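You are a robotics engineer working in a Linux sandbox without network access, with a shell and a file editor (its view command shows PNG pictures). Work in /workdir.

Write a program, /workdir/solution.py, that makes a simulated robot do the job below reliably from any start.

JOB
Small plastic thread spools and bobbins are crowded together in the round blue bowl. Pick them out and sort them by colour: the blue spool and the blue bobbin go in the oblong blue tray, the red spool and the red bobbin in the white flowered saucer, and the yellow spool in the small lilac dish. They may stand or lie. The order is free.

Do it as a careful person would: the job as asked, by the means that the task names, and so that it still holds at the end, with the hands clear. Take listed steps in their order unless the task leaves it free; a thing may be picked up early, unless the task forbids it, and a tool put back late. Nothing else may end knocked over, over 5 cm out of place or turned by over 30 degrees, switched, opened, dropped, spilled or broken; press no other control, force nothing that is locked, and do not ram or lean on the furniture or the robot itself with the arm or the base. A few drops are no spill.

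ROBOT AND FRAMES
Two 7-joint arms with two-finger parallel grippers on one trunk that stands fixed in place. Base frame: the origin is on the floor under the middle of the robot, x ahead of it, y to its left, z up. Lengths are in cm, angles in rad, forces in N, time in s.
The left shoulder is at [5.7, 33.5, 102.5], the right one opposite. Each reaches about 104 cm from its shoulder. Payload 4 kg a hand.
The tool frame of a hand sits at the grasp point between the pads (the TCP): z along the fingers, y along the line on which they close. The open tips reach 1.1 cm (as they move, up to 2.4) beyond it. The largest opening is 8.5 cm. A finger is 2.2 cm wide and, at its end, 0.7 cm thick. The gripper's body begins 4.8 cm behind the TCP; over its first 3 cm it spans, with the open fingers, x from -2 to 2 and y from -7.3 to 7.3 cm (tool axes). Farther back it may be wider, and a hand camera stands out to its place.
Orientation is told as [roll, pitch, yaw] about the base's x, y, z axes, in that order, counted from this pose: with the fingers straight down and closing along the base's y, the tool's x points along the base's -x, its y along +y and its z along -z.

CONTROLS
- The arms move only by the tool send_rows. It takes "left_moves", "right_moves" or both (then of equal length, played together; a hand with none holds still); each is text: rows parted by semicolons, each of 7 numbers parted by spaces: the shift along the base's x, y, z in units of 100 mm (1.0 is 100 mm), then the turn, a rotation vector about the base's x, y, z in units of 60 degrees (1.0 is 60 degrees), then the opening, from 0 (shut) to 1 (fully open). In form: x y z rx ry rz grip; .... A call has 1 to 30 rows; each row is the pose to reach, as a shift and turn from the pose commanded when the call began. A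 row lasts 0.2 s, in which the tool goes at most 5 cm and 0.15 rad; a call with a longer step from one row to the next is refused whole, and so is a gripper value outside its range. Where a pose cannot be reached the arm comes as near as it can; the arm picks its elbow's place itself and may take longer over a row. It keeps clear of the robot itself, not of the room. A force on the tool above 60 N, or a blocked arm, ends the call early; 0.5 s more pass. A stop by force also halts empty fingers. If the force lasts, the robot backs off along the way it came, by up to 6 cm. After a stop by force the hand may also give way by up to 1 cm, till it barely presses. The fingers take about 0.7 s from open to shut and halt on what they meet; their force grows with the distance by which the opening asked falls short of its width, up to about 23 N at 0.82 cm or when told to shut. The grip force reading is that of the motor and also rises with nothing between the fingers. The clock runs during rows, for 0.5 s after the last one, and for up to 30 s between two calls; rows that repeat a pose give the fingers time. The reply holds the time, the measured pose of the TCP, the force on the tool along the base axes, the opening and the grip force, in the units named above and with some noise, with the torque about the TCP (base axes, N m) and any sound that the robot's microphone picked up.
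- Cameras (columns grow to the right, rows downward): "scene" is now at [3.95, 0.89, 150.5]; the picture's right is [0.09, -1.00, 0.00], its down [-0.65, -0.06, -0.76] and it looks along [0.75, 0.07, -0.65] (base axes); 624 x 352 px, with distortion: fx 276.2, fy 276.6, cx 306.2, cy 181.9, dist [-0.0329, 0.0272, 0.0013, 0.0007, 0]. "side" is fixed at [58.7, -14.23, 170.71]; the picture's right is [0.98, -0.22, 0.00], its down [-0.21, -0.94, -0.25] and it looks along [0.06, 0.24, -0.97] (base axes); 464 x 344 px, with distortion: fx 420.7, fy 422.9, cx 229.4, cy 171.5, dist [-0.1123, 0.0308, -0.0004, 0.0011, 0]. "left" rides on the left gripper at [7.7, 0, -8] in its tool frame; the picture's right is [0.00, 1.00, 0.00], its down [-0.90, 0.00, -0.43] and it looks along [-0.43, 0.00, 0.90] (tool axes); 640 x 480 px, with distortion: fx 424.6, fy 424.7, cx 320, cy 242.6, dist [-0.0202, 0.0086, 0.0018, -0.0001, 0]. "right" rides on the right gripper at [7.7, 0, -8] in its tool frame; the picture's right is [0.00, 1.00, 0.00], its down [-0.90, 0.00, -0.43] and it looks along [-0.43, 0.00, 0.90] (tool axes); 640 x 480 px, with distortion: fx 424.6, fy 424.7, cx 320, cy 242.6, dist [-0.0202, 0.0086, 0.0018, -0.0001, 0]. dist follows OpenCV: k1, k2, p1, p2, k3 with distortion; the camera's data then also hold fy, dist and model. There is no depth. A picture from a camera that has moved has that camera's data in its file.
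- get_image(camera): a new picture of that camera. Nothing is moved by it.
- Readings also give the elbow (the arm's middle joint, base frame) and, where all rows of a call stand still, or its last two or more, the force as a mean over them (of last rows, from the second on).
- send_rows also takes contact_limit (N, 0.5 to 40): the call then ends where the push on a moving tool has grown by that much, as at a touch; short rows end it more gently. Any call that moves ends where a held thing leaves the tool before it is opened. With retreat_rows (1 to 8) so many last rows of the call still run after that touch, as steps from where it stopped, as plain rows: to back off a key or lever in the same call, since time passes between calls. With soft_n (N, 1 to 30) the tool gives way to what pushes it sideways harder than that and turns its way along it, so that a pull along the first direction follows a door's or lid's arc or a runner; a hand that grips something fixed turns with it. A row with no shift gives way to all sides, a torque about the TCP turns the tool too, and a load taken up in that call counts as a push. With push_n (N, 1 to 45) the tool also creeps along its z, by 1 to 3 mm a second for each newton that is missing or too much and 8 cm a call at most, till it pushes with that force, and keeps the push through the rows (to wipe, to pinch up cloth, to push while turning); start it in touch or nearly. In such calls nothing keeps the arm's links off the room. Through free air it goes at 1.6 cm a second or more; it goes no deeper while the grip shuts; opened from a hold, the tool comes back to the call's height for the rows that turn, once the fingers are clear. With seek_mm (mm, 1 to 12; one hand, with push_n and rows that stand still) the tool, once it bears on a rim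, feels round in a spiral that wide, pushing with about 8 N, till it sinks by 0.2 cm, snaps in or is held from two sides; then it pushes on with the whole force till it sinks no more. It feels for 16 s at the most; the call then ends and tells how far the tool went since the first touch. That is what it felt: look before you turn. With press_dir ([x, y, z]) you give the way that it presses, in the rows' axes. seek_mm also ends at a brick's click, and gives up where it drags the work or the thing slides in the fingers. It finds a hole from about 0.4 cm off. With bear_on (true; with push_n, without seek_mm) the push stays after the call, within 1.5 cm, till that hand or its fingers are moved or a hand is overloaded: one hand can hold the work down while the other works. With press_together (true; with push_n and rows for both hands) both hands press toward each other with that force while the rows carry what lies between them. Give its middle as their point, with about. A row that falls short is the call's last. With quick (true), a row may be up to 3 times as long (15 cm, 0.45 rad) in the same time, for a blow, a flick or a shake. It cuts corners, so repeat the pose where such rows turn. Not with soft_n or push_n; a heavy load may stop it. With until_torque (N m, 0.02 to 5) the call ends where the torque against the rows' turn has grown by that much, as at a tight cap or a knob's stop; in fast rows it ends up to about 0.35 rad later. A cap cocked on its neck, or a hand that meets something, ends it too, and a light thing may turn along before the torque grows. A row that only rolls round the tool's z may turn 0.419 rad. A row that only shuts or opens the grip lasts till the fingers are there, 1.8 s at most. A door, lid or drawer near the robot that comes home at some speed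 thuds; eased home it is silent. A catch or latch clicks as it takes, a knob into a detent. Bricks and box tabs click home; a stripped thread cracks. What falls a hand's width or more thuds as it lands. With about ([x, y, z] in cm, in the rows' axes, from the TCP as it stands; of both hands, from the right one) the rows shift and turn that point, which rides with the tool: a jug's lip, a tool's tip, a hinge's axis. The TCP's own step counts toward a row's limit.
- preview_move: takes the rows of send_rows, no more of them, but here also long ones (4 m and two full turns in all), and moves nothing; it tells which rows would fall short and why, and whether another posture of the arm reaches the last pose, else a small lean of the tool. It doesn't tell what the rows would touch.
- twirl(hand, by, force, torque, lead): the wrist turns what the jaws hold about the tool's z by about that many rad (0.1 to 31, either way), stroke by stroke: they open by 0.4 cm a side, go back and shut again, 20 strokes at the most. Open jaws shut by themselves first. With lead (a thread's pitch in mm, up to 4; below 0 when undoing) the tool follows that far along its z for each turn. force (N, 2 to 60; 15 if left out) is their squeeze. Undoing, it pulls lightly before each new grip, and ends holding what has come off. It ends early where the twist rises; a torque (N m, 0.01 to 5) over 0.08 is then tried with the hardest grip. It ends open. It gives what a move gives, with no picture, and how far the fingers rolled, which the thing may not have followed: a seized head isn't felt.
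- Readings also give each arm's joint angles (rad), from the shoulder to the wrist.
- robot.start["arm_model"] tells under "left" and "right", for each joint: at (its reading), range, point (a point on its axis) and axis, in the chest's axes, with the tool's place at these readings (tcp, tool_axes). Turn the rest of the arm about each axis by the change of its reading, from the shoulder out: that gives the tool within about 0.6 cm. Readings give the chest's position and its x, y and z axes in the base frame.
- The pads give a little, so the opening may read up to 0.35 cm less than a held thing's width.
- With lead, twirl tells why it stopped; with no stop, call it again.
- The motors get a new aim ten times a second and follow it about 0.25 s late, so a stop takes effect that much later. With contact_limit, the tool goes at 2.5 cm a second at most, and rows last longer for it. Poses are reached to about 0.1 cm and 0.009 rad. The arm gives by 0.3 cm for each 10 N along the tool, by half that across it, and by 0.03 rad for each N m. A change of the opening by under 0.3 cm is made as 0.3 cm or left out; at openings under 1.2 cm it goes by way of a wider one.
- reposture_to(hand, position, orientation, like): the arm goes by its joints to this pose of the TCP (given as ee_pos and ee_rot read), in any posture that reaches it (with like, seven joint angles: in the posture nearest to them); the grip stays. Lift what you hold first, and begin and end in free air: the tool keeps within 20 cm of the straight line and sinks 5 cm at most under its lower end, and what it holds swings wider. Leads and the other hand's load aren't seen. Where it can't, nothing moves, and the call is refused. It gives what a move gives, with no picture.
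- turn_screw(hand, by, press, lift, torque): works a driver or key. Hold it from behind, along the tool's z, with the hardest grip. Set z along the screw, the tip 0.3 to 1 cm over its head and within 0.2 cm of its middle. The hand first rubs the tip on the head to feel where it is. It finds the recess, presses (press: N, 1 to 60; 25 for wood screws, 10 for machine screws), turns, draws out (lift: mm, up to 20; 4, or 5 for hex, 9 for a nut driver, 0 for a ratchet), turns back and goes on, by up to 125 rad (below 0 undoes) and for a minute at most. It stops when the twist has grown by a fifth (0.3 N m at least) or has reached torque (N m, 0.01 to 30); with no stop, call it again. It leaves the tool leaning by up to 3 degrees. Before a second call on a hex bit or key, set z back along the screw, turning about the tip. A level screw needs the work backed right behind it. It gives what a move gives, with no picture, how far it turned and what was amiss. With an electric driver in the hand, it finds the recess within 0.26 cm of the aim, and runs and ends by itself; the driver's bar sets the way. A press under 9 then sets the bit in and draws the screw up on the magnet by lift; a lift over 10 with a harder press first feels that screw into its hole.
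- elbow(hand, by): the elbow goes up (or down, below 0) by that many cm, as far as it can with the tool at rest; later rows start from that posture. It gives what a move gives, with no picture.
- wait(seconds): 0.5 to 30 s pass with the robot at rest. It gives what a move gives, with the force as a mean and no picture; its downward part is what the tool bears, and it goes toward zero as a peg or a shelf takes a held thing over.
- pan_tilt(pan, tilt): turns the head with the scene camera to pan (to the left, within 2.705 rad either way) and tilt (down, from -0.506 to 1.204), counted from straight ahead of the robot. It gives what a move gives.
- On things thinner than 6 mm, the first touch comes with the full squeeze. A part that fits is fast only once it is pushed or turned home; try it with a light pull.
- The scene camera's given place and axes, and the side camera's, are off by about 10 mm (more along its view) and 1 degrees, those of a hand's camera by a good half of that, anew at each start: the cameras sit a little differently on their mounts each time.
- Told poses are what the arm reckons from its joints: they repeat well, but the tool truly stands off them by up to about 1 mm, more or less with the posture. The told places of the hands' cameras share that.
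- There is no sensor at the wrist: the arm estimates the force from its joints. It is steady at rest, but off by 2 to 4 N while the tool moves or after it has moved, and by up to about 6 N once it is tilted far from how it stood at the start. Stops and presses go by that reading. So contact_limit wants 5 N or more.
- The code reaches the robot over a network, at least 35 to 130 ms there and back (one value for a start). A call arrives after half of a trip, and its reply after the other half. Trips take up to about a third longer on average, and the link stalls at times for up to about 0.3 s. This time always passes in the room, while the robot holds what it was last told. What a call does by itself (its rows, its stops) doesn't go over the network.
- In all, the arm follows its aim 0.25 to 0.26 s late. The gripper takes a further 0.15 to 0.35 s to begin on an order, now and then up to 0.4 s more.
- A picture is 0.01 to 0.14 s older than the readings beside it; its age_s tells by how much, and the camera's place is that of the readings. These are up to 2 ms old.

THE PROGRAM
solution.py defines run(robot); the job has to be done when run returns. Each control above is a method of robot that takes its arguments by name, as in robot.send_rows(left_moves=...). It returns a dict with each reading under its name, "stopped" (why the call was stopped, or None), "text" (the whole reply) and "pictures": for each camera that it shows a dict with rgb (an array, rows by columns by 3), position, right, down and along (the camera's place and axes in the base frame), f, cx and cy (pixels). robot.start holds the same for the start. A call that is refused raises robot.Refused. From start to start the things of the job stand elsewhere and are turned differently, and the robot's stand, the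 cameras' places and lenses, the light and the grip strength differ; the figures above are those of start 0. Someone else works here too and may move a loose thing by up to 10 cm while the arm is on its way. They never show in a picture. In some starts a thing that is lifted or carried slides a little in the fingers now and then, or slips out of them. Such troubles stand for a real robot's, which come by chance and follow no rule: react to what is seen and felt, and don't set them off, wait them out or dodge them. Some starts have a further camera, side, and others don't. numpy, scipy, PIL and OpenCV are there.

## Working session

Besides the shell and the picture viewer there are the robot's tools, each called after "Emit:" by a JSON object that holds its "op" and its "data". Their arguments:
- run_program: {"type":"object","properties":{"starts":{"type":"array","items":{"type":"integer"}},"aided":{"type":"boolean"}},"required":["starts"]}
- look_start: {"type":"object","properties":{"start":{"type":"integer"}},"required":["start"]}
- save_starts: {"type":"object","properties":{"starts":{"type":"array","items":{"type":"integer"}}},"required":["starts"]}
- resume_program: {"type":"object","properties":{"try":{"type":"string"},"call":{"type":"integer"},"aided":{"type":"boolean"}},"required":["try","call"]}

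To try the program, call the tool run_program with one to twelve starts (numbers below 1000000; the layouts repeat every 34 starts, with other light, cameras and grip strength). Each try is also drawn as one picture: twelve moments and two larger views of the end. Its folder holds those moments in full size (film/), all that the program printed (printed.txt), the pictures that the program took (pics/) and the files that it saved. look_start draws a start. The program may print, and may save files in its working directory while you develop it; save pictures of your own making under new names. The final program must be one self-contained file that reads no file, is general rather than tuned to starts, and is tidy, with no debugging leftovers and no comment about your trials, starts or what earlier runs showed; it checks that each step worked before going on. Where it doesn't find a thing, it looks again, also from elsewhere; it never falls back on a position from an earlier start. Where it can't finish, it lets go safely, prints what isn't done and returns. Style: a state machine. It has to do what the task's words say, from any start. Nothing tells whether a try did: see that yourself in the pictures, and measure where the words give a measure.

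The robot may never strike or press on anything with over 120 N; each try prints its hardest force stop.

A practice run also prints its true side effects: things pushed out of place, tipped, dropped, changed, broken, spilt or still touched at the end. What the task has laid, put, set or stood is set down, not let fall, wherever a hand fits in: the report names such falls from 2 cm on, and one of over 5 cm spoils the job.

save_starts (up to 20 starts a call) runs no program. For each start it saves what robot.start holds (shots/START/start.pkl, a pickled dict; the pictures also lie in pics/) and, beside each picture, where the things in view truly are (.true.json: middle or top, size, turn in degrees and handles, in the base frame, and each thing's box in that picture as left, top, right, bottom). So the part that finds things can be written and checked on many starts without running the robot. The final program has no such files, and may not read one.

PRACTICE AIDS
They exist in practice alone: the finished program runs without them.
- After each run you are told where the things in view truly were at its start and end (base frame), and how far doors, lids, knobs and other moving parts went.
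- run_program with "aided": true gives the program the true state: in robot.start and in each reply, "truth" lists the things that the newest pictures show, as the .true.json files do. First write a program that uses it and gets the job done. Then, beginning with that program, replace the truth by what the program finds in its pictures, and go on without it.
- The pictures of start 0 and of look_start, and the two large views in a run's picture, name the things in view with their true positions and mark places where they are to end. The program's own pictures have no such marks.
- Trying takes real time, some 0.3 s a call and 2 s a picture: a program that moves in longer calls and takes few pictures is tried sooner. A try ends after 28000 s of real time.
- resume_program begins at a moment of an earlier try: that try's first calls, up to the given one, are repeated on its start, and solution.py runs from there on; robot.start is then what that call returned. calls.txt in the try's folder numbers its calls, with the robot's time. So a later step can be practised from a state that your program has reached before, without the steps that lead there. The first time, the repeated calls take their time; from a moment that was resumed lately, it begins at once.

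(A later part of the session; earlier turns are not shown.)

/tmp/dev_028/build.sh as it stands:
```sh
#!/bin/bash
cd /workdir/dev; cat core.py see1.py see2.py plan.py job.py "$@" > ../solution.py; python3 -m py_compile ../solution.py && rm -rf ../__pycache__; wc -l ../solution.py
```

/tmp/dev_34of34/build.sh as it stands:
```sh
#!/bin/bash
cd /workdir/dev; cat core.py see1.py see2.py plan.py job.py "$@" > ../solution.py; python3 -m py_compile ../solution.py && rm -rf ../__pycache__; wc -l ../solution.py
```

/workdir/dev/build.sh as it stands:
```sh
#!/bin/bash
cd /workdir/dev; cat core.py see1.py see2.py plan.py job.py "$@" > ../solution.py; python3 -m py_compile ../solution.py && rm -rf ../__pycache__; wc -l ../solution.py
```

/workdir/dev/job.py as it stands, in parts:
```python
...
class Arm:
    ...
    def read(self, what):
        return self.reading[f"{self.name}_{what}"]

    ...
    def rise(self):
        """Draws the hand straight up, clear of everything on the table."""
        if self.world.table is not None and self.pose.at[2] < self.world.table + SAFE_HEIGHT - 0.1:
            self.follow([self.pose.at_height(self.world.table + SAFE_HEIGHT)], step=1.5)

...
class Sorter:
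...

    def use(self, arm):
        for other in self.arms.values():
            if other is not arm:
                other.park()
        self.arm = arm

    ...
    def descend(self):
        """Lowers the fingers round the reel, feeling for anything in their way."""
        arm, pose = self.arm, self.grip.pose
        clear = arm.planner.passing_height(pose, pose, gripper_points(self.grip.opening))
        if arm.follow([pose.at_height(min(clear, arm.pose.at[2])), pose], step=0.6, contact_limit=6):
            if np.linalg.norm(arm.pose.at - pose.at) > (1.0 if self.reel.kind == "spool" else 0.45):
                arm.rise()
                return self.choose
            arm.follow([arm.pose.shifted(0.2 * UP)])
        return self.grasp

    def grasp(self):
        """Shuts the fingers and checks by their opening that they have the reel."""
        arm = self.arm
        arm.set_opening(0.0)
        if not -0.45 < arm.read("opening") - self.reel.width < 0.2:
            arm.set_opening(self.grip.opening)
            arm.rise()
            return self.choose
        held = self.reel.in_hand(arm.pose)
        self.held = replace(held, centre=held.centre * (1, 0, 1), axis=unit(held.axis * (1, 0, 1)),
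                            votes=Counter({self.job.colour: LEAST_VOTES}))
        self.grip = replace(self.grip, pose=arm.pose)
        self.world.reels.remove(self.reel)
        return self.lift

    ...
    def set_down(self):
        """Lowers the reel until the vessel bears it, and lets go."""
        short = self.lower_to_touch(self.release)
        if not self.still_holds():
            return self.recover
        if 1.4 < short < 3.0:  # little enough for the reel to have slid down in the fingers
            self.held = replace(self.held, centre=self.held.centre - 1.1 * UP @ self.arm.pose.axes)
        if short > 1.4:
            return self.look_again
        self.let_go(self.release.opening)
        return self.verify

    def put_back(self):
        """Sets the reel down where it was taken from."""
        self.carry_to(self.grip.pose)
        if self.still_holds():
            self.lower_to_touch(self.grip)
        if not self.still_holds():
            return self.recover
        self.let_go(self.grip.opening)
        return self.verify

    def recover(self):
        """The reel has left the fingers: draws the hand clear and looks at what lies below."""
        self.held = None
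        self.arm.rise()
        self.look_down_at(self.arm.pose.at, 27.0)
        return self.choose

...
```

Emit:
{"op": "run_program", "data": {"starts": [91,84,148,149,151,152], "aided": true}}

```text
start 91: the program ran to its end; ended at 294 s after 148 calls; force stops 0; side effects: none; picture: runs/031_start91/film.png
truly, at the start (base frame, cm): thread spool middle [74.4, -2.9, 78.1], turned -90.0 degrees; bobbin tray top [79.7, -21.3, 75.2], turned 45.0 degrees; thread spool middle [74.4, 2.5, 78.1], turned -90.0 degrees; pin saucer top [74.1, 19.6, 75.6], turned -74.0 degrees; thread spool middle [76.7, -0.2, 78.1], turned -90.0 degrees; lilac dish top [87.0, -5.2, 75.4], turned -90.0 degrees; wound bobbin middle [71.5, -1.8, 76.0], turned -90.0 degrees; wound bobbin middle [71.5, 1.4, 76.0], turned -90.0 degrees; flowered saucer middle [74.1, 19.6, 76.4], turned -74.0 degrees; button bowl middle [74.0, -0.2, 76.7], turned -90.0 degrees; bobbin tray middle [79.7, -21.3, 75.8], turned 45.0 degrees; thread spool middle [87.5, 9.8, 77.7], turned -90.0 degrees
truly, at the end (base frame, cm): thread spool middle [81.4, -22.9, 78.1], turned -143.0 degrees; bobbin tray top [79.7, -21.3, 75.2], turned 45.0 degrees; thread spool middle [74.1, 21.4, 78.4], turned -40.0 degrees; pin saucer top [74.1, 19.6, 75.6], turned -74.0 degrees; thread spool middle [87.1, -5.3, 77.1], turned -111.0 degrees; lilac dish top [87.1, -5.3, 75.4], turned -91.0 degrees; wound bobbin middle [78.2, -19.8, 76.0], turned -85.0 degrees; wound bobbin middle [72.8, 18.0, 76.2], turned -7.0 degrees; flowered saucer middle [74.1, 19.6, 76.4], turned -74.0 degrees
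drop ('spool', 'yellow') 0.0
drop ('bobbin', 'blue') 0.15
All five are sorted.

start 84: the program ran to its end; ended at 358 s after 143 calls; force stops 0; side effects: none; picture: runs/031_start84/film.png
truly, at the start (base frame, cm): thread spool middle [64.4, 2.1, 78.1], turned -90.0 degrees; bobbin tray top [73.3, -8.4, 75.2], turned 75.0 degrees; thread spool middle [64.4, 7.5, 78.1], turned -90.0 degrees; pin saucer top [63.3, 28.9, 75.6], turned -104.0 degrees; thread spool middle [66.7, 4.8, 78.1], turned -90.0 degrees; lilac dish top [75.5, 2.1, 75.4], turned -78.0 degrees; wound bobbin middle [61.5, 3.2, 76.0], turned -90.0 degrees; wound bobbin middle [61.5, 6.4, 76.0], turned -90.0 degrees; flowered saucer middle [63.3, 28.9, 76.4], turned -104.0 degrees; bobbin tray middle [73.3, -8.4, 75.8], turned 75.0 degrees; button bowl middle [64.0, 4.8, 76.7], turned -90.0 degrees; thread spool middle [77.5, 14.8, 77.7], turned -90.0 degrees; lilac dish middle [75.5, 2.1, 76.1], turned -78.0 degrees
truly, at the end (base frame, cm): thread spool middle [75.5, -9.0, 78.1], turned -139.0 degrees; bobbin tray top [73.3, -8.4, 75.2], turned 75.0 degrees; thread spool middle [63.2, 30.0, 76.9], turned 111.0 degrees; pin saucer top [63.3, 28.9, 75.6], turned -104.0 degrees; thread spool middle [75.6, 2.1, 76.8], turned -64.0 degrees; lilac dish top [75.6, 2.1, 75.4], turned -78.0 degrees; wound bobbin middle [71.2, -8.0, 76.0], turned -137.0 degrees; wound bobbin middle [63.3, 27.1, 76.2], turned -113.0 degrees; flowered saucer middle [63.3, 28.9, 76.4], turned -104.0 degrees
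drop ('spool', 'red') 0.0
drop ('spool', 'yellow') 0.0
All five are sorted.

start 148: the program ran to its end; ended at 268 s after 129 calls; force stops 0; side effects: none; picture: runs/031_start148/film.png
truly, at the start (base frame, cm): thread spool middle [74.4, -2.9, 78.1], turned -90.0 degrees; bobbin tray top [76.0, -14.7, 75.2], turned 172.0 degrees; thread spool middle [74.4, 2.5, 78.1], turned -90.0 degrees; pin saucer top [80.1, 27.8, 75.6], turned -10.0 degrees; thread spool middle [76.7, -0.2, 78.1], turned -90.0 degrees; lilac dish top [87.0, -5.2, 75.4], turned -90.0 degrees; wound bobbin middle [71.5, -1.8, 76.0], turned -90.0 degrees; wound bobbin middle [71.5, 1.4, 76.0], turned -90.0 degrees; bobbin tray middle [76.0, -14.7, 75.8], turned 172.0 degrees
truly, at the end (base frame, cm): thread spool middle [75.7, -17.0, 78.1], turned -144.0 degrees; bobbin tray top [76.0, -14.7, 75.2], turned 172.0 degrees; thread spool middle [80.4, 27.1, 76.9], turned -42.0 degrees; pin saucer top [80.1, 27.8, 75.6], turned -9.0 degrees; thread spool middle [87.0, -5.2, 78.1], turned -71.0 degrees; lilac dish top [87.0, -5.2, 75.4], turned -90.0 degrees; wound bobbin middle [76.1, -12.5, 76.0], turned 43.0 degrees; wound bobbin middle [78.6, 29.1, 76.2], turned -99.0 degrees; flowered saucer middle [80.1, 27.8, 76.4], turned -9.0 degrees
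drop ('spool', 'red') 0.74
drop ('bobbin', 'blue') 0.32
All five are sorted.

start 149: the program ran to its end; ended at 343 s after 157 calls; force stops 0; side effects: none; picture: runs/031_start149/film.png
truly, at the start (base frame, cm): thread spool middle [74.4, -2.9, 78.1], turned -90.0 degrees; bobbin tray top [78.6, -20.1, 75.2], turned 163.0 degrees; thread spool middle [74.4, 2.5, 78.1], turned -90.0 degrees; pin saucer top [77.7, 20.7, 75.6], turned -2.0 degrees; thread spool middle [76.7, -0.2, 78.1], turned -90.0 degrees; lilac dish top [87.3, -7.9, 75.4], turned -179.0 degrees; wound bobbin middle [71.5, -1.8, 76.0], turned -90.0 degrees; wound bobbin middle [71.5, 1.4, 76.0], turned -90.0 degrees; flowered saucer middle [77.7, 20.7, 76.4], turned -2.0 degrees; button bowl middle [74.0, -0.2, 76.7], turned -90.0 degrees; bobbin tray middle [78.6, -20.1, 75.8], turned 163.0 degrees; thread spool middle [87.5, 9.8, 77.7], turned -90.0 degrees
truly, at the end (base frame, cm): thread spool middle [78.2, -20.9, 76.6], turned -21.0 degrees; bobbin tray top [78.6, -20.1, 75.2], turned 163.0 degrees; thread spool middle [77.7, 22.6, 78.4], turned -38.0 degrees; pin saucer top [77.7, 20.7, 75.6], turned -2.0 degrees; thread spool middle [87.2, -7.7, 78.1], turned -55.0 degrees; lilac dish top [87.3, -7.9, 75.4], turned -179.0 degrees; wound bobbin middle [79.4, -16.9, 76.0], turned -44.0 degrees; wound bobbin middle [76.3, 19.5, 76.2], turned 3.0 degrees
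drop ('spool', 'blue') 0.25
drop ('bobbin', 'red') 0.1
All five are sorted.

start 151: the program ran to its end; ended at 300 s after 151 calls; force stops 0; side effects: none; picture: runs/031_start151/film.png
truly, at the start (base frame, cm): thread spool middle [74.4, -2.9, 78.1], turned -90.0 degrees; bobbin tray top [81.0, -18.6, 75.2], turned 70.0 degrees; thread spool middle [74.4, 2.5, 78.1], turned -90.0 degrees; pin saucer top [74.2, 21.5, 75.6], turned 173.0 degrees; thread spool middle [76.7, -0.2, 78.1], turned -90.0 degrees; lilac dish top [87.0, -5.2, 75.4], turned -90.0 degrees; wound bobbin middle [71.5, -1.8, 76.0], turned -90.0 degrees; wound bobbin middle [71.5, 1.4, 76.0], turned -90.0 degrees
truly, at the end (base frame, cm): thread spool middle [83.2, -19.5, 78.1], turned -141.0 degrees; bobbin tray top [81.0, -18.6, 75.2], turned 70.0 degrees; thread spool middle [74.0, 23.3, 78.4], turned -34.0 degrees; pin saucer top [74.2, 21.5, 75.6], turned 173.0 degrees; thread spool middle [87.0, -5.3, 78.1], turned -71.0 degrees; lilac dish top [87.0, -5.2, 75.4], turned -90.0 degrees; wound bobbin middle [78.9, -18.0, 76.0], turned -74.0 degrees; wound bobbin middle [74.3, 19.5, 76.2], turned -96.0 degrees; flowered saucer middle [74.2, 21.5, 76.4], turned 173.0 degrees
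drop ('bobbin', 'red') 0.0
drop ('bobbin', 'blue') 0.25
All five are sorted.

start 152: the program ran to its end; ended at 254 s after 126 calls; force stops 0; side effects: none; picture: runs/031_start152/film.png
truly, at the start (base frame, cm): thread spool middle [64.4, 2.1, 78.1], turned -90.0 degrees; bobbin tray top [73.3, -8.4, 75.2], turned 75.0 degrees; thread spool middle [64.4, 7.5, 78.1], turned -90.0 degrees; pin saucer top [63.3, 28.9, 75.6], turned -104.0 degrees; thread spool middle [66.7, 4.8, 78.1], turned -90.0 degrees; lilac dish top [75.5, 2.1, 75.4], turned -78.0 degrees; wound bobbin middle [61.5, 3.2, 76.0], turned -90.0 degrees; wound bobbin middle [61.5, 6.4, 76.0], turned -90.0 degrees; flowered saucer middle [63.3, 28.9, 76.4], turned -104.0 degrees; bobbin tray middle [73.3, -8.4, 75.8], turned 75.0 degrees; button bowl middle [64.0, 4.8, 76.7], turned -90.0 degrees; lilac dish middle [75.5, 2.1, 76.1], turned -78.0 degrees; thread spool middle [77.5, 14.8, 77.7], turned -90.0 degrees
truly, at the end (base frame, cm): thread spool middle [75.5, -8.9, 78.1], turned -139.0 degrees; bobbin tray top [73.3, -8.4, 75.2], turned 75.0 degrees; thread spool middle [63.4, 30.8, 78.4], turned -25.0 degrees; pin saucer top [63.3, 28.9, 75.6], turned -104.0 degrees; thread spool middle [75.8, 1.8, 77.5], turned -121.0 degrees; lilac dish top [75.5, 2.1, 75.4], turned -79.0 degrees; wound bobbin middle [72.2, -8.1, 76.0], turned -133.0 degrees; wound bobbin middle [63.5, 27.2, 76.2], turned -136.0 degrees; flowered saucer middle [63.3, 28.9, 76.4], turned -104.0 degrees
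drop ('spool', 'yellow') 0.73
drop ('bobbin', 'blue') 0.0
All five are sorted.
```

```bash
cd /workdir; while pgrep -f t_plan >/dev/null; do sleep 5; done; cat /tmp/plan_new.txt; dev/build.sh; grep -nE "truth|pickle|HOOK|open\(|TRACE|start [0-9]|trial" solution.py; awk 'length>110' solution.py; python3 -m pyflakes solution.py 2>&1 | head; head -20 runs/021_start102/calls.txt; ls runs/021_start102
```

```text
('spool', 'blue', 'tray') cols: grip clr, lean, release clr, off-centre, carry h, cpu, cpu; rows 0/5/50/95/100 %
[[ 0.82  5.    0.8   2.2   6.3   2.56  0.11]
 [ 0.82  5.    0.8   2.2   6.3   3.37  0.13]
 [ 0.82 10.    0.8   2.2   6.3   4.79  0.17]
 [ 0.89 25.    0.8   2.2   6.3   7.16  0.21]
 [ 0.89 25.    0.8   2.2   6.3   7.61  0.23]]
('spool', 'red', 'saucer') cols: grip clr, lean, release clr, off-centre, carry h, cpu, cpu; rows 0/5/50/95/100 %
[[ 0.82  5.    1.75  1.9   6.3   2.89  0.11]
 [ 0.82  5.    1.75  1.9   6.3   3.28  0.12]
 [ 0.82 10.    1.75  1.9   6.3   4.36  0.15]
 [ 0.89 21.5   1.75  1.9   6.3   6.35  0.18]
 [ 0.89 25.    1.8   1.9   6.3   6.71  0.21]]
('spool', 'yellow', 'dish') cols: grip clr, lean, release clr, off-centre, carry h, cpu, cpu; rows 0/5/50/95/100 %
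[[ 0.99 10.    0.79  0.    6.5   0.15  0.01]
 [ 0.99 15.    0.79  0.    6.5   0.18  0.01]
 [ 1.01 25.    0.8   0.    6.5   0.27  0.03]
 [ 1.04 30.    0.82  0.    6.5   0.44  0.05]
 [ 1.07 35.    0.82  0.    6.5   0.47  0.05]]
('bobbin', 'red', 'saucer') cols: grip clr, lean, release clr, off-centre, carry h, cpu, cpu; rows 0/5/50/95/100 %
[[ 0.27  0.    0.47  1.9   3.9   0.81  0.28]
 [ 0.29  0.    0.51  1.9   3.9   1.02  0.31]
 [ 0.35  5.    0.61  1.9   3.9   4.38  0.4 ]
 [ 1.07 20.    0.71  1.9   5.1   5.96  0.49]
 [ 1.21 30.    0.73  1.9   5.1   6.58  0.55]]
('bobbin', 'blue', 'tray') cols: grip clr, lean, release clr, off-centre, carry h, cpu, cpu; rows 0/5/50/95/100 %
[[ 0.4  -5.    0.35  1.2   4.3   0.81  0.13]
 [ 0.54 -5.    0.49  1.2   4.3   1.03  0.15]
 [ 0.57  5.    0.65  2.2   4.3   2.34  0.33]
 [ 1.79 15.    0.7   3.2   4.31  3.6   0.51]
 [ 2.   30.    0.7   3.2   4.31  5.18  0.57]]
bobbin carried high: 0.0 off-centre>2.6: 0.1323529411764706
tight:
[]
1525 ../solution.py
python3.13: No module named pyflakes
1 7.6 s reposture_to
2 14.7 s reposture_to
3 17.1 s send_rows
4 17.2 s get_image
5 19.5 s send_rows
6 19.6 s get_image
7 26.1 s send_rows
8 26.2 s get_image
9 29.4 s send_rows
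10 29.5 s get_image
11 32.8 s send_rows
12 32.9 s get_image
13 36.7 s send_rows
14 39.1 s send_rows
15 39.1 s get_image
16 41.4 s send_rows
17 41.5 s get_image
18 45.1 s send_rows
19 45.2 s get_image
20 48.5 s send_rows
calls.txt
film
film.png
pics
printed.txt
solution.py
```

```bash
cd /workdir; python3 - <<'EOF'
p='dev/job.py'; s=open(p).read()
s=s.replace('''    def use(self, arm):''','''    def report(self, trouble):
        print(f"The {self.job.colour} {self.job.kind}: {trouble}.")

    def use(self, arm):''')
s=s.replace('''(1.0 if self.reel.kind == "spool" else 0.45):
                arm.rise()''','''(1.0 if self.reel.kind == "spool" else 0.45):
                self.report("something is in the fingers' way")
                arm.rise()''')
s=s.replace('''self.reel.width < 0.2:
''','''self.reel.width < 0.2:
            self.report(f"missed, the fingers shut to {arm.read('opening'):.1f} cm")
''')
s=s.replace('''        if short > 1.4:
            return self.look_again''','''        if short > 1.4:
            self.report(f"it met something above the floor of the {self.job.vessel}")
            return self.look_again''')
s=s.replace('''        """Sets the reel down where it was taken from."""
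''','''        """Sets the reel down where it was taken from."""
        self.report("putting it back")
''')
s=s.replace('''looks at what lies below."""
''','''looks at what lies below."""
        self.report("it has left the fingers")
''')
open(p,'w').write(s)
EOF
dev/build.sh; grep -n "report(" solution.py; python3 - <<'EOF'
import ast,re
s=open('/workdir/solution.py').read(); t=ast.parse(s)
names=[n.name for n in ast.walk(t) if isinstance(n,(ast.FunctionDef,ast.ClassDef))]+[x.id for n in t.body if isinstance(n,ast.Assign) for x in ast.walk(n.targets[0]) if isinstance(x,ast.Name)]+[a.asname or a.name for n in t.body if isinstance(n,(ast.Import,ast.ImportFrom)) for a in n.names]
print('unused:',[n for n in set(names) if len(re.findall(r'\b'+re.escape(n)+r'\b',s))<2])
EOF
awk 'length>110' solution.py; md5sum solution.py
```

```text
1533 ../solution.py
1221:    def report(self, trouble):
1397:                self.report("something is in the fingers' way")
1408:            self.report(f"missed, the fingers shut to {arm.read('opening'):.1f} cm")
1478:            self.report(f"it met something above the floor of the {self.job.vessel}")
1485:        self.report("putting it back")
1496:        self.report("it has left the fingers")
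unused: []
576abc47c6903a4e6b2eebd25b27543c  solution.py
```

Emit:
{"op": "run_program", "data": {"starts": [204,205,206,207,208,209,210,211,212,213,214,215]}}

```text
start 204: the program ran to its end; ended at 242 s after 118 calls; force stops 0; side effects: none; picture: runs/032_start204/film.png
truly, at the start (base frame, cm): thread spool middle [69.4, -2.9, 78.1], turned -90.0 degrees; bobbin tray top [77.0, -18.9, 75.2], turned -96.0 degrees; thread spool middle [69.4, 2.5, 78.1], turned -90.0 degrees; pin saucer top [68.1, 22.1, 75.6], turned -75.0 degrees; thread spool middle [71.7, -0.2, 78.1], turned -90.0 degrees; lilac dish top [82.0, -5.2, 75.4], turned -90.0 degrees; wound bobbin middle [66.5, -1.8, 76.0], turned -90.0 degrees; wound bobbin middle [66.5, 1.4, 76.0], turned -90.0 degrees; flowered saucer middle [68.1, 22.1, 76.4], turned -75.0 degrees; button bowl middle [69.0, -0.2, 76.7], turned -90.0 degrees; bobbin tray middle [77.0, -18.9, 75.8], turned -96.0 degrees; thread spool middle [82.5, 9.8, 77.7], turned -90.0 degrees; lilac dish middle [82.0, -5.2, 76.1], turned -90.0 degrees
truly, at the end (base frame, cm): thread spool middle [79.2, -19.2, 78.1], turned -146.0 degrees; bobbin tray top [77.0, -18.9, 75.2], turned -96.0 degrees; thread spool middle [68.3, 24.0, 78.4], turned -30.0 degrees; pin saucer top [68.1, 22.1, 75.6], turned -75.0 degrees; thread spool middle [82.1, -5.2, 78.1], turned -70.0 degrees; lilac dish top [82.0, -5.2, 75.4], turned -90.0 degrees; wound bobbin middle [75.7, -18.8, 76.0], turned -122.0 degrees; wound bobbin middle [68.1, 20.2, 76.2], turned -126.0 degrees; flowered saucer middle [68.1, 22.1, 76.4], turned -75.0 degrees
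All five are sorted.

start 205: the program ran to its end; ended at 249 s after 116 calls; force stops 0; side effects: none; picture: runs/032_start205/film.png
truly, at the start (base frame, cm): thread spool middle [64.4, -7.9, 78.1], turned -90.0 degrees; bobbin tray top [70.0, -23.8, 75.2], turned 16.0 degrees; thread spool middle [64.4, -2.5, 78.1], turned -90.0 degrees; pin saucer top [66.9, 19.6, 75.6], turned 110.0 degrees; thread spool middle [66.7, -5.2, 78.1], turned -90.0 degrees; lilac dish top [76.9, -12.4, 75.4], turned -176.0 degrees; wound bobbin middle [61.5, -6.8, 76.0], turned -90.0 degrees; wound bobbin middle [61.5, -3.6, 76.0], turned -90.0 degrees; bobbin tray middle [70.0, -23.8, 75.8], turned 16.0 degrees; button bowl middle [64.0, -5.2, 76.7], turned -90.0 degrees; flowered saucer middle [66.9, 19.6, 76.4], turned 110.0 degrees; lilac dish middle [76.9, -12.4, 76.1], turned -176.0 degrees
truly, at the end (base frame, cm): thread spool middle [70.8, -26.1, 78.1], turned -152.0 degrees; bobbin tray top [70.0, -23.8, 75.2], turned 16.0 degrees; thread spool middle [66.9, 21.3, 78.4], turned -32.0 degrees; pin saucer top [66.9, 19.6, 75.6], turned 110.0 degrees; thread spool middle [77.0, -12.6, 78.1], turned -74.0 degrees; lilac dish top [76.9, -12.4, 75.4], turned -176.0 degrees; wound bobbin middle [69.5, -22.6, 76.0], turned -20.0 degrees; wound bobbin middle [66.9, 17.7, 76.2], turned -129.0 degrees; flowered saucer middle [66.9, 19.6, 76.4], turned 110.0 degrees; bobbin tray middle [70.0, -23.8, 75.8], turned 16.0 degrees
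All five are sorted.

start 206: the program ran to its end; ended at 248 s after 114 calls; force stops 0; side effects: none; picture: runs/032_start206/film.png
truly, at the start (base frame, cm): thread spool middle [64.4, 2.1, 78.1], turned -90.0 degrees; bobbin tray top [67.8, -13.6, 75.2], turned 50.0 degrees; thread spool middle [64.4, 7.5, 78.1], turned -90.0 degrees; pin saucer top [65.1, 30.9, 75.6], turned 71.0 degrees; thread spool middle [66.7, 4.8, 78.1], turned -90.0 degrees; lilac dish top [77.0, -0.2, 75.4], turned -90.0 degrees; wound bobbin middle [61.5, 3.2, 76.0], turned -90.0 degrees; wound bobbin middle [61.5, 6.4, 76.0], turned -90.0 degrees; flowered saucer middle [65.1, 30.9, 76.4], turned 71.0 degrees; bobbin tray middle [67.8, -13.6, 75.8], turned 50.0 degrees; button bowl middle [64.0, 4.8, 76.7], turned -90.0 degrees; thread spool middle [77.5, 14.8, 77.7], turned -90.0 degrees; lilac dish middle [77.0, -0.2, 76.1], turned -90.0 degrees
truly, at the end (base frame, cm): thread spool middle [69.5, -15.1, 78.1], turned -142.0 degrees; bobbin tray top [67.8, -13.6, 75.2], turned 50.0 degrees; thread spool middle [65.1, 32.6, 78.4], turned -30.0 degrees; pin saucer top [65.1, 30.9, 75.6], turned 71.0 degrees; thread spool middle [77.0, -0.4, 78.1], turned -115.0 degrees; lilac dish top [77.0, -0.2, 75.4], turned -90.0 degrees; wound bobbin middle [66.1, -12.5, 76.0], turned -160.0 degrees; wound bobbin middle [65.1, 28.8, 76.2], turned -134.0 degrees; flowered saucer middle [65.1, 30.9, 76.4], turned 71.0 degrees; bobbin tray middle [67.8, -13.6, 75.8], turned 50.0 degrees
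All five are sorted.

start 207: the program ran to its end; ended at 251 s after 118 calls; force stops 0; side effects: none; picture: runs/032_start207/film.png
truly, at the start (base frame, cm): thread spool middle [69.4, -2.9, 78.1], turned -90.0 degrees; bobbin tray top [78.7, -16.3, 75.2], turned 42.0 degrees; thread spool middle [69.4, 2.5, 78.1], turned -90.0 degrees; pin saucer top [75.9, 20.7, 75.6], turned -174.0 degrees; thread spool middle [71.7, -0.2, 78.1], turned -90.0 degrees; lilac dish top [81.6, -2.4, 75.4], turned -110.0 degrees; wound bobbin middle [66.5, -1.8, 76.0], turned -90.0 degrees; wound bobbin middle [66.5, 1.4, 76.0], turned -90.0 degrees; flowered saucer middle [75.9, 20.7, 76.4], turned -174.0 degrees; button bowl middle [69.0, -0.2, 76.7], turned -90.0 degrees; bobbin tray middle [78.7, -16.3, 75.8], turned 42.0 degrees; thread spool middle [82.5, 9.8, 77.7], turned -90.0 degrees; lilac dish middle [81.6, -2.4, 76.1], turned -110.0 degrees
truly, at the end (base frame, cm): thread spool middle [80.3, -18.0, 78.1], turned -140.0 degrees; bobbin tray top [78.8, -16.3, 75.2], turned 42.0 degrees; thread spool middle [75.7, 22.6, 78.4], turned -30.0 degrees; pin saucer top [75.9, 20.7, 75.6], turned -174.0 degrees; thread spool middle [81.6, -2.3, 78.1], turned -68.0 degrees; lilac dish top [81.6, -2.4, 75.4], turned -110.0 degrees; wound bobbin middle [77.0, -14.7, 76.0], turned -148.0 degrees; wound bobbin middle [74.4, 19.3, 76.2], turned 9.0 degrees; flowered saucer middle [75.9, 20.7, 76.4], turned -174.0 degrees
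All five are sorted.

start 208: the program ran to its end; ended at 238 s after 112 calls; force stops 0; side effects: none; picture: runs/032_start208/film.png
truly, at the start (base frame, cm): thread spool middle [64.4, 2.1, 78.1], turned -90.0 degrees; bobbin tray top [69.8, -11.2, 75.2], turned -79.0 degrees; thread spool middle [64.4, 7.5, 78.1], turned -90.0 degrees; pin saucer top [66.2, 30.3, 75.6], turned -165.0 degrees; thread spool middle [66.7, 4.8, 78.1], turned -90.0 degrees; lilac dish top [75.5, 0.5, 75.4], turned 92.0 degrees; wound bobbin middle [61.5, 3.2, 76.0], turned -90.0 degrees; wound bobbin middle [61.5, 6.4, 76.0], turned -90.0 degrees; flowered saucer middle [66.2, 30.3, 76.4], turned -165.0 degrees; button bowl middle [64.0, 4.8, 76.7], turned -90.0 degrees; thread spool middle [77.5, 14.8, 77.7], turned -90.0 degrees; bobbin tray middle [69.8, -11.2, 75.8], turned -79.0 degrees; lilac dish middle [75.5, 0.5, 76.1], turned 92.0 degrees
truly, at the end (base frame, cm): thread spool middle [72.0, -10.9, 78.1], turned -139.0 degrees; bobbin tray top [69.8, -11.2, 75.2], turned -79.0 degrees; thread spool middle [66.2, 32.3, 78.4], turned -24.0 degrees; pin saucer top [66.2, 30.3, 75.6], turned -165.0 degrees; thread spool middle [75.6, 0.3, 78.1], turned -115.0 degrees; lilac dish top [75.5, 0.5, 75.4], turned 92.0 degrees; wound bobbin middle [67.7, -11.6, 76.0], turned -115.0 degrees; wound bobbin middle [66.2, 28.3, 76.2], turned -135.0 degrees; flowered saucer middle [66.2, 30.3, 76.4], turned -165.0 degrees
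All five are sorted.

start 209: the program ran to its end; ended at 243 s after 114 calls; force stops 0; side effects: none; picture: runs/032_start209/film.png
truly, at the start (base frame, cm): thread spool middle [64.4, 2.1, 78.1], turned -90.0 degrees; bobbin tray top [70.0, -16.9, 75.2], turned 155.0 degrees; thread spool middle [64.4, 7.5, 78.1], turned -90.0 degrees; pin saucer top [64.2, 26.8, 75.6], turned 166.0 degrees; thread spool middle [66.7, 4.8, 78.1], turned -90.0 degrees; lilac dish top [77.0, -0.2, 75.4], turned -90.0 degrees; wound bobbin middle [61.5, 3.2, 76.0], turned -90.0 degrees; wound bobbin middle [61.5, 6.4, 76.0], turned -90.0 degrees; flowered saucer middle [64.2, 26.8, 76.4], turned 166.0 degrees; bobbin tray middle [70.0, -16.9, 75.8], turned 155.0 degrees; button bowl middle [64.0, 4.8, 76.7], turned -90.0 degrees; thread spool middle [77.5, 14.8, 77.7], turned -90.0 degrees; lilac dish middle [77.0, -0.2, 76.1], turned -90.0 degrees; lint roller middle [85.0, 42.0, 77.6], turned -87.0 degrees
truly, at the end (base frame, cm): thread spool middle [69.1, -18.9, 78.1], turned -144.0 degrees; bobbin tray top [70.0, -16.9, 75.2], turned 155.0 degrees; thread spool middle [64.4, 28.8, 78.4], turned -28.0 degrees; pin saucer top [64.2, 26.8, 75.6], turned 166.0 degrees; thread spool middle [77.1, -0.1, 78.1], turned -133.0 degrees; lilac dish top [77.0, -0.2, 75.4], turned -90.0 degrees; wound bobbin middle [70.6, -15.9, 76.0], turned -58.0 degrees; wound bobbin middle [64.4, 25.1, 76.2], turned -122.0 degrees; flowered saucer middle [64.2, 26.8, 76.4], turned 166.0 degrees; bobbin tray middle [70.0, -16.9, 75.8], turned 155.0 degrees
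All five are sorted.

start 210: the program ran to its end; ended at 256 s after 119 calls; force stops 0; side effects: none; picture: runs/032_start210/film.png
truly, at the start (base frame, cm): thread spool middle [69.4, -2.9, 78.1], turned -90.0 degrees; bobbin tray top [77.5, -21.6, 75.2], turned -8.0 degrees; thread spool middle [69.4, 2.5, 78.1], turned -90.0 degrees; pin saucer top [70.5, 23.1, 75.6], turned -121.0 degrees; thread spool middle [71.7, -0.2, 78.1], turned -90.0 degrees; lilac dish top [81.4, -2.8, 75.4], turned -95.0 degrees; wound bobbin middle [66.5, -1.8, 76.0], turned -90.0 degrees; wound bobbin middle [66.5, 1.4, 76.0], turned -90.0 degrees; flowered saucer middle [70.5, 23.1, 76.4], turned -121.0 degrees; button bowl middle [69.0, -0.2, 76.7], turned -90.0 degrees; thread spool middle [82.5, 9.8, 77.7], turned -90.0 degrees; bobbin tray middle [77.5, -21.6, 75.8], turned -8.0 degrees; lilac dish middle [81.4, -2.8, 76.1], turned -95.0 degrees
truly, at the end (base frame, cm): thread spool middle [77.5, -24.0, 78.1], turned -151.0 degrees; bobbin tray top [77.6, -21.6, 75.2], turned -9.0 degrees; thread spool middle [70.6, 24.8, 78.4], turned -29.0 degrees; pin saucer top [70.5, 23.1, 75.6], turned -121.0 degrees; thread spool middle [81.5, -2.9, 78.1], turned -68.0 degrees; lilac dish top [81.4, -2.8, 75.4], turned -95.0 degrees; wound bobbin middle [77.9, -18.6, 76.0], turned -40.0 degrees; wound bobbin middle [70.6, 21.3, 76.2], turned -125.0 degrees; flowered saucer middle [70.5, 23.1, 76.4], turned -121.0 degrees
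All five are sorted.

start 211: the program ran to its end; ended at 239 s after 116 calls; force stops 0; side effects: none; picture: runs/032_start211/film.png
truly, at the start (base frame, cm): thread spool middle [74.4, -7.9, 78.1], turned -90.0 degrees; bobbin tray top [76.9, -27.8, 75.2], turned 45.0 degrees; thread spool middle [74.4, -2.5, 78.1], turned -90.0 degrees; pin saucer top [77.6, 18.0, 75.6], turned -28.0 degrees; thread spool middle [76.7, -5.2, 78.1], turned -90.0 degrees; lilac dish top [86.8, -15.7, 75.4], turned -78.0 degrees; wound bobbin middle [71.5, -6.8, 76.0], turned -90.0 degrees; wound bobbin middle [71.5, -3.6, 76.0], turned -90.0 degrees
truly, at the end (base frame, cm): thread spool middle [78.4, -29.4, 78.1], turned -147.0 degrees; bobbin tray top [76.9, -27.8, 75.2], turned 45.0 degrees; thread spool middle [77.6, 19.8, 78.4], turned -40.0 degrees; pin saucer top [77.6, 18.0, 75.6], turned -28.0 degrees; thread spool middle [86.8, -15.7, 78.1], turned -78.0 degrees; lilac dish top [86.8, -15.7, 75.4], turned -78.0 degrees; wound bobbin middle [76.0, -27.1, 76.0], turned -159.0 degrees; wound bobbin middle [76.2, 16.6, 76.2], turned 17.0 degrees; bobbin tray middle [76.9, -27.8, 75.8], turned 45.0 degrees
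All five are sorted.

start 212: the program ran to its end; ended at 275 s after 128 calls; force stops 0; side effects: none; picture: runs/032_start212/film.png
truly, at the start (base frame, cm): thread spool middle [69.4, -7.9, 78.1], turned -90.0 degrees; bobbin tray top [75.3, -28.2, 75.2], turned -40.0 degrees; thread spool middle [69.4, -2.5, 78.1], turned -90.0 degrees; pin saucer top [69.4, 14.4, 75.6], turned 11.0 degrees; thread spool middle [71.7, -5.2, 78.1], turned -90.0 degrees; lilac dish top [80.8, -12.1, 75.4], turned -101.0 degrees; wound bobbin middle [66.5, -6.8, 76.0], turned -90.0 degrees; wound bobbin middle [66.5, -3.6, 76.0], turned -90.0 degrees; flowered saucer middle [69.4, 14.4, 76.4], turned 11.0 degrees; bobbin tray middle [75.3, -28.2, 75.8], turned -40.0 degrees; button bowl middle [69.0, -5.2, 76.7], turned -90.0 degrees; thread spool middle [82.5, 4.8, 77.7], turned -90.0 degrees; lilac dish middle [80.8, -12.1, 76.1], turned -101.0 degrees
truly, at the end (base frame, cm): thread spool middle [74.0, -30.1, 78.1], turned -155.0 degrees; bobbin tray top [75.3, -28.2, 75.2], turned -40.0 degrees; thread spool middle [69.3, 16.0, 78.4], turned -39.0 degrees; pin saucer top [69.4, 14.4, 75.6], turned 12.0 degrees; thread spool middle [80.8, -12.3, 78.1], turned -74.0 degrees; lilac dish top [80.8, -12.1, 75.4], turned -101.0 degrees; wound bobbin middle [76.1, -27.4, 76.0], turned -63.0 degrees; wound bobbin middle [69.5, 12.6, 76.2], turned -134.0 degrees; bobbin tray middle [75.3, -28.2, 75.8], turned -40.0 degrees; flowered saucer middle [69.4, 14.4, 76.4], turned 12.0 degrees
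The blue bobbin: missed, the fingers shut to 0.0 cm.
All five are sorted.

start 213: the program ran to its end; ended at 257 s after 116 calls; force stops 0; side effects: none; picture: runs/032_start213/film.png
truly, at the start (base frame, cm): thread spool middle [64.4, 2.1, 78.1], turned -90.0 degrees; bobbin tray top [64.3, -14.5, 75.2], turned -94.0 degrees; thread spool middle [64.4, 7.5, 78.1], turned -90.0 degrees; pin saucer top [67.3, 21.0, 75.6], turned -179.0 degrees; thread spool middle [66.7, 4.8, 78.1], turned -90.0 degrees; lilac dish top [77.1, -3.8, 75.4], turned -4.0 degrees; wound bobbin middle [61.5, 3.2, 76.0], turned -90.0 degrees; wound bobbin middle [61.5, 6.4, 76.0], turned -90.0 degrees; flowered saucer middle [67.3, 21.0, 76.4], turned -179.0 degrees; bobbin tray middle [64.3, -14.5, 75.8], turned -94.0 degrees; button bowl middle [64.0, 4.8, 76.7], turned -90.0 degrees; thread spool middle [77.5, 14.8, 77.7], turned -90.0 degrees
truly, at the end (base frame, cm): thread spool middle [66.6, -14.7, 78.1], turned -141.0 degrees; bobbin tray top [64.3, -14.5, 75.2], turned -94.0 degrees; thread spool middle [67.4, 22.9, 78.4], turned -31.0 degrees; pin saucer top [67.3, 21.0, 75.6], turned -179.0 degrees; thread spool middle [77.1, -3.7, 78.1], turned -68.0 degrees; lilac dish top [77.1, -3.8, 75.4], turned -4.0 degrees; wound bobbin middle [62.0, -14.2, 76.0], turned -114.0 degrees; wound bobbin middle [67.3, 19.2, 76.2], turned -127.0 degrees; flowered saucer middle [67.3, 21.0, 76.4], turned -179.0 degrees; bobbin tray middle [64.3, -14.5, 75.8], turned -94.0 degrees
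All five are sorted.

start 214: the program ran to its end; ended at 248 s after 116 calls; force stops 0; side effects: none; picture: runs/032_start214/film.png
truly, at the start (base frame, cm): thread spool middle [69.4, -7.9, 78.1], turned -90.0 degrees; bobbin tray top [72.2, -24.6, 75.2], turned 55.0 degrees; thread spool middle [69.4, -2.5, 78.1], turned -90.0 degrees; pin saucer top [75.5, 20.9, 75.6], turned 113.0 degrees; thread spool middle [71.7, -5.2, 78.1], turned -90.0 degrees; lilac dish top [82.0, -10.2, 75.4], turned -90.0 degrees; wound bobbin middle [66.5, -6.8, 76.0], turned -90.0 degrees; wound bobbin middle [66.5, -3.6, 76.0], turned -90.0 degrees; flowered saucer middle [75.5, 20.9, 76.4], turned 113.0 degrees; bobbin tray middle [72.2, -24.6, 75.8], turned 55.0 degrees; button bowl middle [69.0, -5.2, 76.7], turned -90.0 degrees; thread spool middle [82.5, 4.8, 77.7], turned -90.0 degrees
truly, at the end (base frame, cm): thread spool middle [73.9, -26.1, 78.1], turned -152.0 degrees; bobbin tray top [72.2, -24.6, 75.2], turned 55.0 degrees; thread spool middle [75.2, 22.7, 78.4], turned -31.0 degrees; pin saucer top [75.4, 20.9, 75.6], turned 112.0 degrees; thread spool middle [82.0, -10.2, 78.1], turned -73.0 degrees; lilac dish top [82.0, -10.2, 75.4], turned -90.0 degrees; wound bobbin middle [70.4, -23.4, 76.0], turned -155.0 degrees; wound bobbin middle [74.0, 19.5, 76.2], turned 36.0 degrees; bobbin tray middle [72.2, -24.6, 75.8], turned 55.0 degrees; flowered saucer middle [75.4, 20.9, 76.4], turned 112.0 degrees
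All five are sorted.

start 215: the program ran to its end; ended at 249 s after 116 calls; force stops 0; side effects: none; picture: runs/032_start215/film.png
truly, at the start (base frame, cm): thread spool middle [64.4, -2.9, 78.1], turned -90.0 degrees; bobbin tray top [70.4, -26.9, 75.2], turned 21.0 degrees; thread spool middle [64.4, 2.5, 78.1], turned -90.0 degrees; pin saucer top [64.2, 18.5, 75.6], turned -94.0 degrees; thread spool middle [66.7, -0.2, 78.1], turned -90.0 degrees; lilac dish top [77.0, -5.2, 75.4], turned -90.0 degrees; wound bobbin middle [61.5, -1.8, 76.0], turned -90.0 degrees; wound bobbin middle [61.5, 1.4, 76.0], turned -90.0 degrees; bobbin tray middle [70.4, -26.9, 75.8], turned 21.0 degrees; button bowl middle [64.0, -0.2, 76.7], turned -90.0 degrees; flowered saucer middle [64.2, 18.5, 76.4], turned -94.0 degrees; lilac dish middle [77.0, -5.2, 76.1], turned -90.0 degrees; thread spool middle [77.5, 9.8, 77.7], turned -90.0 degrees
truly, at the end (base frame, cm): thread spool middle [71.1, -28.8, 78.1], turned -147.0 degrees; bobbin tray top [70.4, -26.9, 75.2], turned 21.0 degrees; thread spool middle [64.1, 20.3, 78.4], turned -34.0 degrees; pin saucer top [64.2, 18.5, 75.6], turned -94.0 degrees; thread spool middle [77.0, -5.0, 78.1], turned -68.0 degrees; lilac dish top [77.0, -5.2, 75.4], turned -90.0 degrees; wound bobbin middle [69.4, -24.9, 76.0], turned 175.0 degrees; wound bobbin middle [64.0, 16.5, 76.2], turned -131.0 degrees; bobbin tray middle [70.4, -26.9, 75.8], turned 21.0 degrees; flowered saucer middle [64.2, 18.5, 76.4], turned -94.0 degrees
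All five are sorted.
```

```bash
cd /workdir && md5sum solution.py && wc -l solution.py && ls runs | tail -20 && cat /tmp/endm.py
```

```text
576abc47c6903a4e6b2eebd25b27543c  solution.py
1533 solution.py
030_start147
030_start91
031_start148
031_start149
031_start151
031_start152
031_start84
031_start91
032_start204
032_start205
032_start206
032_start207
032_start208
032_start209
032_start210
032_start211
032_start212
032_start213
032_start214
032_start215
import sys,glob,cv2,numpy as np
rows=[]
for d in sorted(glob.glob(f'/workdir/runs/{sys.argv[1]}_start*')):
    p=sorted(glob.glob(d+'/pics/*_left.png')+glob.glob(d+'/pics/*_right.png'))[-3:]
    ims=[cv2.resize(cv2.imread(x)[40:400,80:560],(240,180)) for x in p]
    r=np.hstack(ims); cv2.putText(r,d[-3:],(4,16),0,0.6,(255,255,255),2); rows.append(r)
while len(rows)%2: rows.append(np.zeros_like(rows[0]))
cv2.imwrite('/tmp/v/end.png',np.vstack([np.hstack(rows[i:i+2]) for i in range(0,len(rows),2)]))
```

```bash
cd /workdir && cat runs/032_start212/printed.txt | head -80; ls runs/032_start212/pics | head -100; cat runs/032_start212/calls.txt | head -120
```

```text
The blue bobbin: missed, the fingers shut to 0.0 cm.
All five are sorted.
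000_left.json
000_left.png
000_right.json
000_right.png
000_scene.json
000_scene.png
000_side.json
000_side.png
006_left.json
006_left.png
008_left.json
008_left.png
011_left.json
011_left.png
013_left.json
013_left.png
016_left.json
016_left.png
020_right.json
020_right.png
022_right.json
022_right.png
025_right.json
025_right.png
027_right.json
027_right.png
030_right.json
030_right.png
033_right.json
033_right.png
036_right.json
036_right.png
041_right.json
041_right.png
043_right.json
043_right.png
051_right.json
051_right.png
057_left.json
057_left.png
059_left.json
059_left.png
064_left.json
064_left.png
067_left.json
067_left.png
074_left.json
074_left.png
078_right.json
078_right.png
080_right.json
080_right.png
085_right.json
085_right.png
087_right.json
087_right.png
094_right.json
094_right.png
098_left.json
098_left.png
101_left.json
101_left.png
105_left.json
105_left.png
108_left.json
108_left.png
115_left.json
115_left.png
118_right.json
118_right.png
121_right.json
121_right.png
128_right.json
128_right.png
130_right.json
130_right.png
132_right.json
132_right.png
135_right.json
135_right.png
139_right.json
139_right.png
141_right.json
141_right.png
148_right.json
148_right.png
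150_right.json
150_right.png
152_right.json
152_right.png
156_left.json
156_left.png
1 7.2 s reposture_to
2 16.4 s reposture_to
3 18.8 s send_rows
4 18.9 s get_image
5 21.1 s send_rows
6 21.2 s get_image
7 27.1 s send_rows
8 27.2 s get_image
9 30.5 s send_rows
10 30.6 s get_image
11 33.8 s send_rows
12 33.9 s get_image
13 37.6 s send_rows
14 40.0 s send_rows
15 40.0 s get_image
16 42.3 s send_rows
17 42.3 s get_image
18 46.0 s send_rows
19 46.1 s get_image
20 49.3 s send_rows
21 49.4 s get_image
22 52.6 s send_rows
23 52.7 s get_image
24 67.7 s send_rows
25 67.8 s get_image
26 74.9 s send_rows
27 75.0 s get_image
28 77.5 s send_rows
29 79.0 s send_rows
30 80.6 s send_rows
31 80.7 s get_image
32 84.8 s send_rows
33 84.9 s get_image
34 87.0 s send_rows
35 89.1 s send_rows
36 90.7 s send_rows
37 91.9 s send_rows
38 93.6 s send_rows
39 93.7 s get_image
40 101.8 s send_rows
41 104.7 s reposture_to
42 108.6 s send_rows
43 108.7 s get_image
44 113.8 s send_rows
45 113.9 s get_image
46 116.4 s send_rows
47 118.0 s send_rows
48 119.5 s send_rows
49 119.6 s get_image
50 123.2 s send_rows
51 123.3 s get_image
52 125.3 s send_rows
53 127.2 s send_rows
54 128.8 s send_rows
55 130.0 s send_rows
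56 131.6 s send_rows
57 131.7 s get_image
58 135.0 s send_rows
59 138.6 s send_rows
60 138.6 s get_image
61 140.9 s send_rows
62 141.0 s get_image
63 143.7 s send_rows
64 145.2 s send_rows
65 146.8 s send_rows
66 146.9 s get_image
67 149.5 s send_rows
68 149.6 s get_image
69 151.7 s send_rows
70 154.1 s send_rows
71 155.7 s send_rows
72 156.9 s send_rows
73 158.4 s send_rows
74 158.5 s get_image
75 168.2 s send_rows
76 172.2 s send_rows
77 172.3 s get_image
78 178.6 s send_rows
79 178.7 s get_image
80 182.0 s send_rows
81 183.6 s send_rows
82 185.2 s send_rows
83 185.3 s get_image
84 188.9 s send_rows
85 188.9 s get_image
86 190.9 s send_rows
87 193.3 s send_rows
88 194.9 s send_rows
89 196.5 s send_rows
90 199.9 s send_rows
91 199.9 s get_image
92 205.8 s send_rows
93 209.9 s send_rows
94 210.0 s get_image
95 213.7 s send_rows
96 213.8 s get_image
97 217.1 s send_rows
98 218.9 s send_rows
99 220.7 s send_rows
100 222.2 s send_rows
101 228.2 s send_rows
102 228.3 s get_image
103 232.0 s send_rows
104 232.1 s get_image
105 236.1 s send_rows
106 236.2 s get_image
107 240.4 s send_rows
108 240.5 s get_image
109 243.8 s send_rows
110 245.6 s send_rows
111 247.2 s send_rows
112 247.3 s get_image
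113 251.1 s send_rows
114 251.2 s get_image
115 253.3 s send_rows
116 255.6 s send_rows
117 257.0 s send_rows
118 258.8 s send_rows
119 261.4 s send_rows
120 261.4 s get_image
```

```bash
cd /workdir && mkdir -p /tmp/v && python3 /tmp/endm.py 032 && python3 - <<'E'
import cv2,numpy as np
n=['115_left','118_right','121_right','128_right','130_right','132_right']
n=['108_left','115_left','118_right','121_right','128_right','130_right','132_right','135_right']
ims=[]
for x in n:
    im=cv2.imread(f'runs/032_start212/pics/{x}.png'); im=cv2.resize(im,(480,360)); cv2.putText(im,x,(4,20),0,0.7,(255,255,255),2); ims.append(im)
cv2.imwrite('/tmp/v/m212.png',np.vstack([np.hstack(ims[:4]),np.hstack(ims[4:])]))
E
```

```text
(no output)
```

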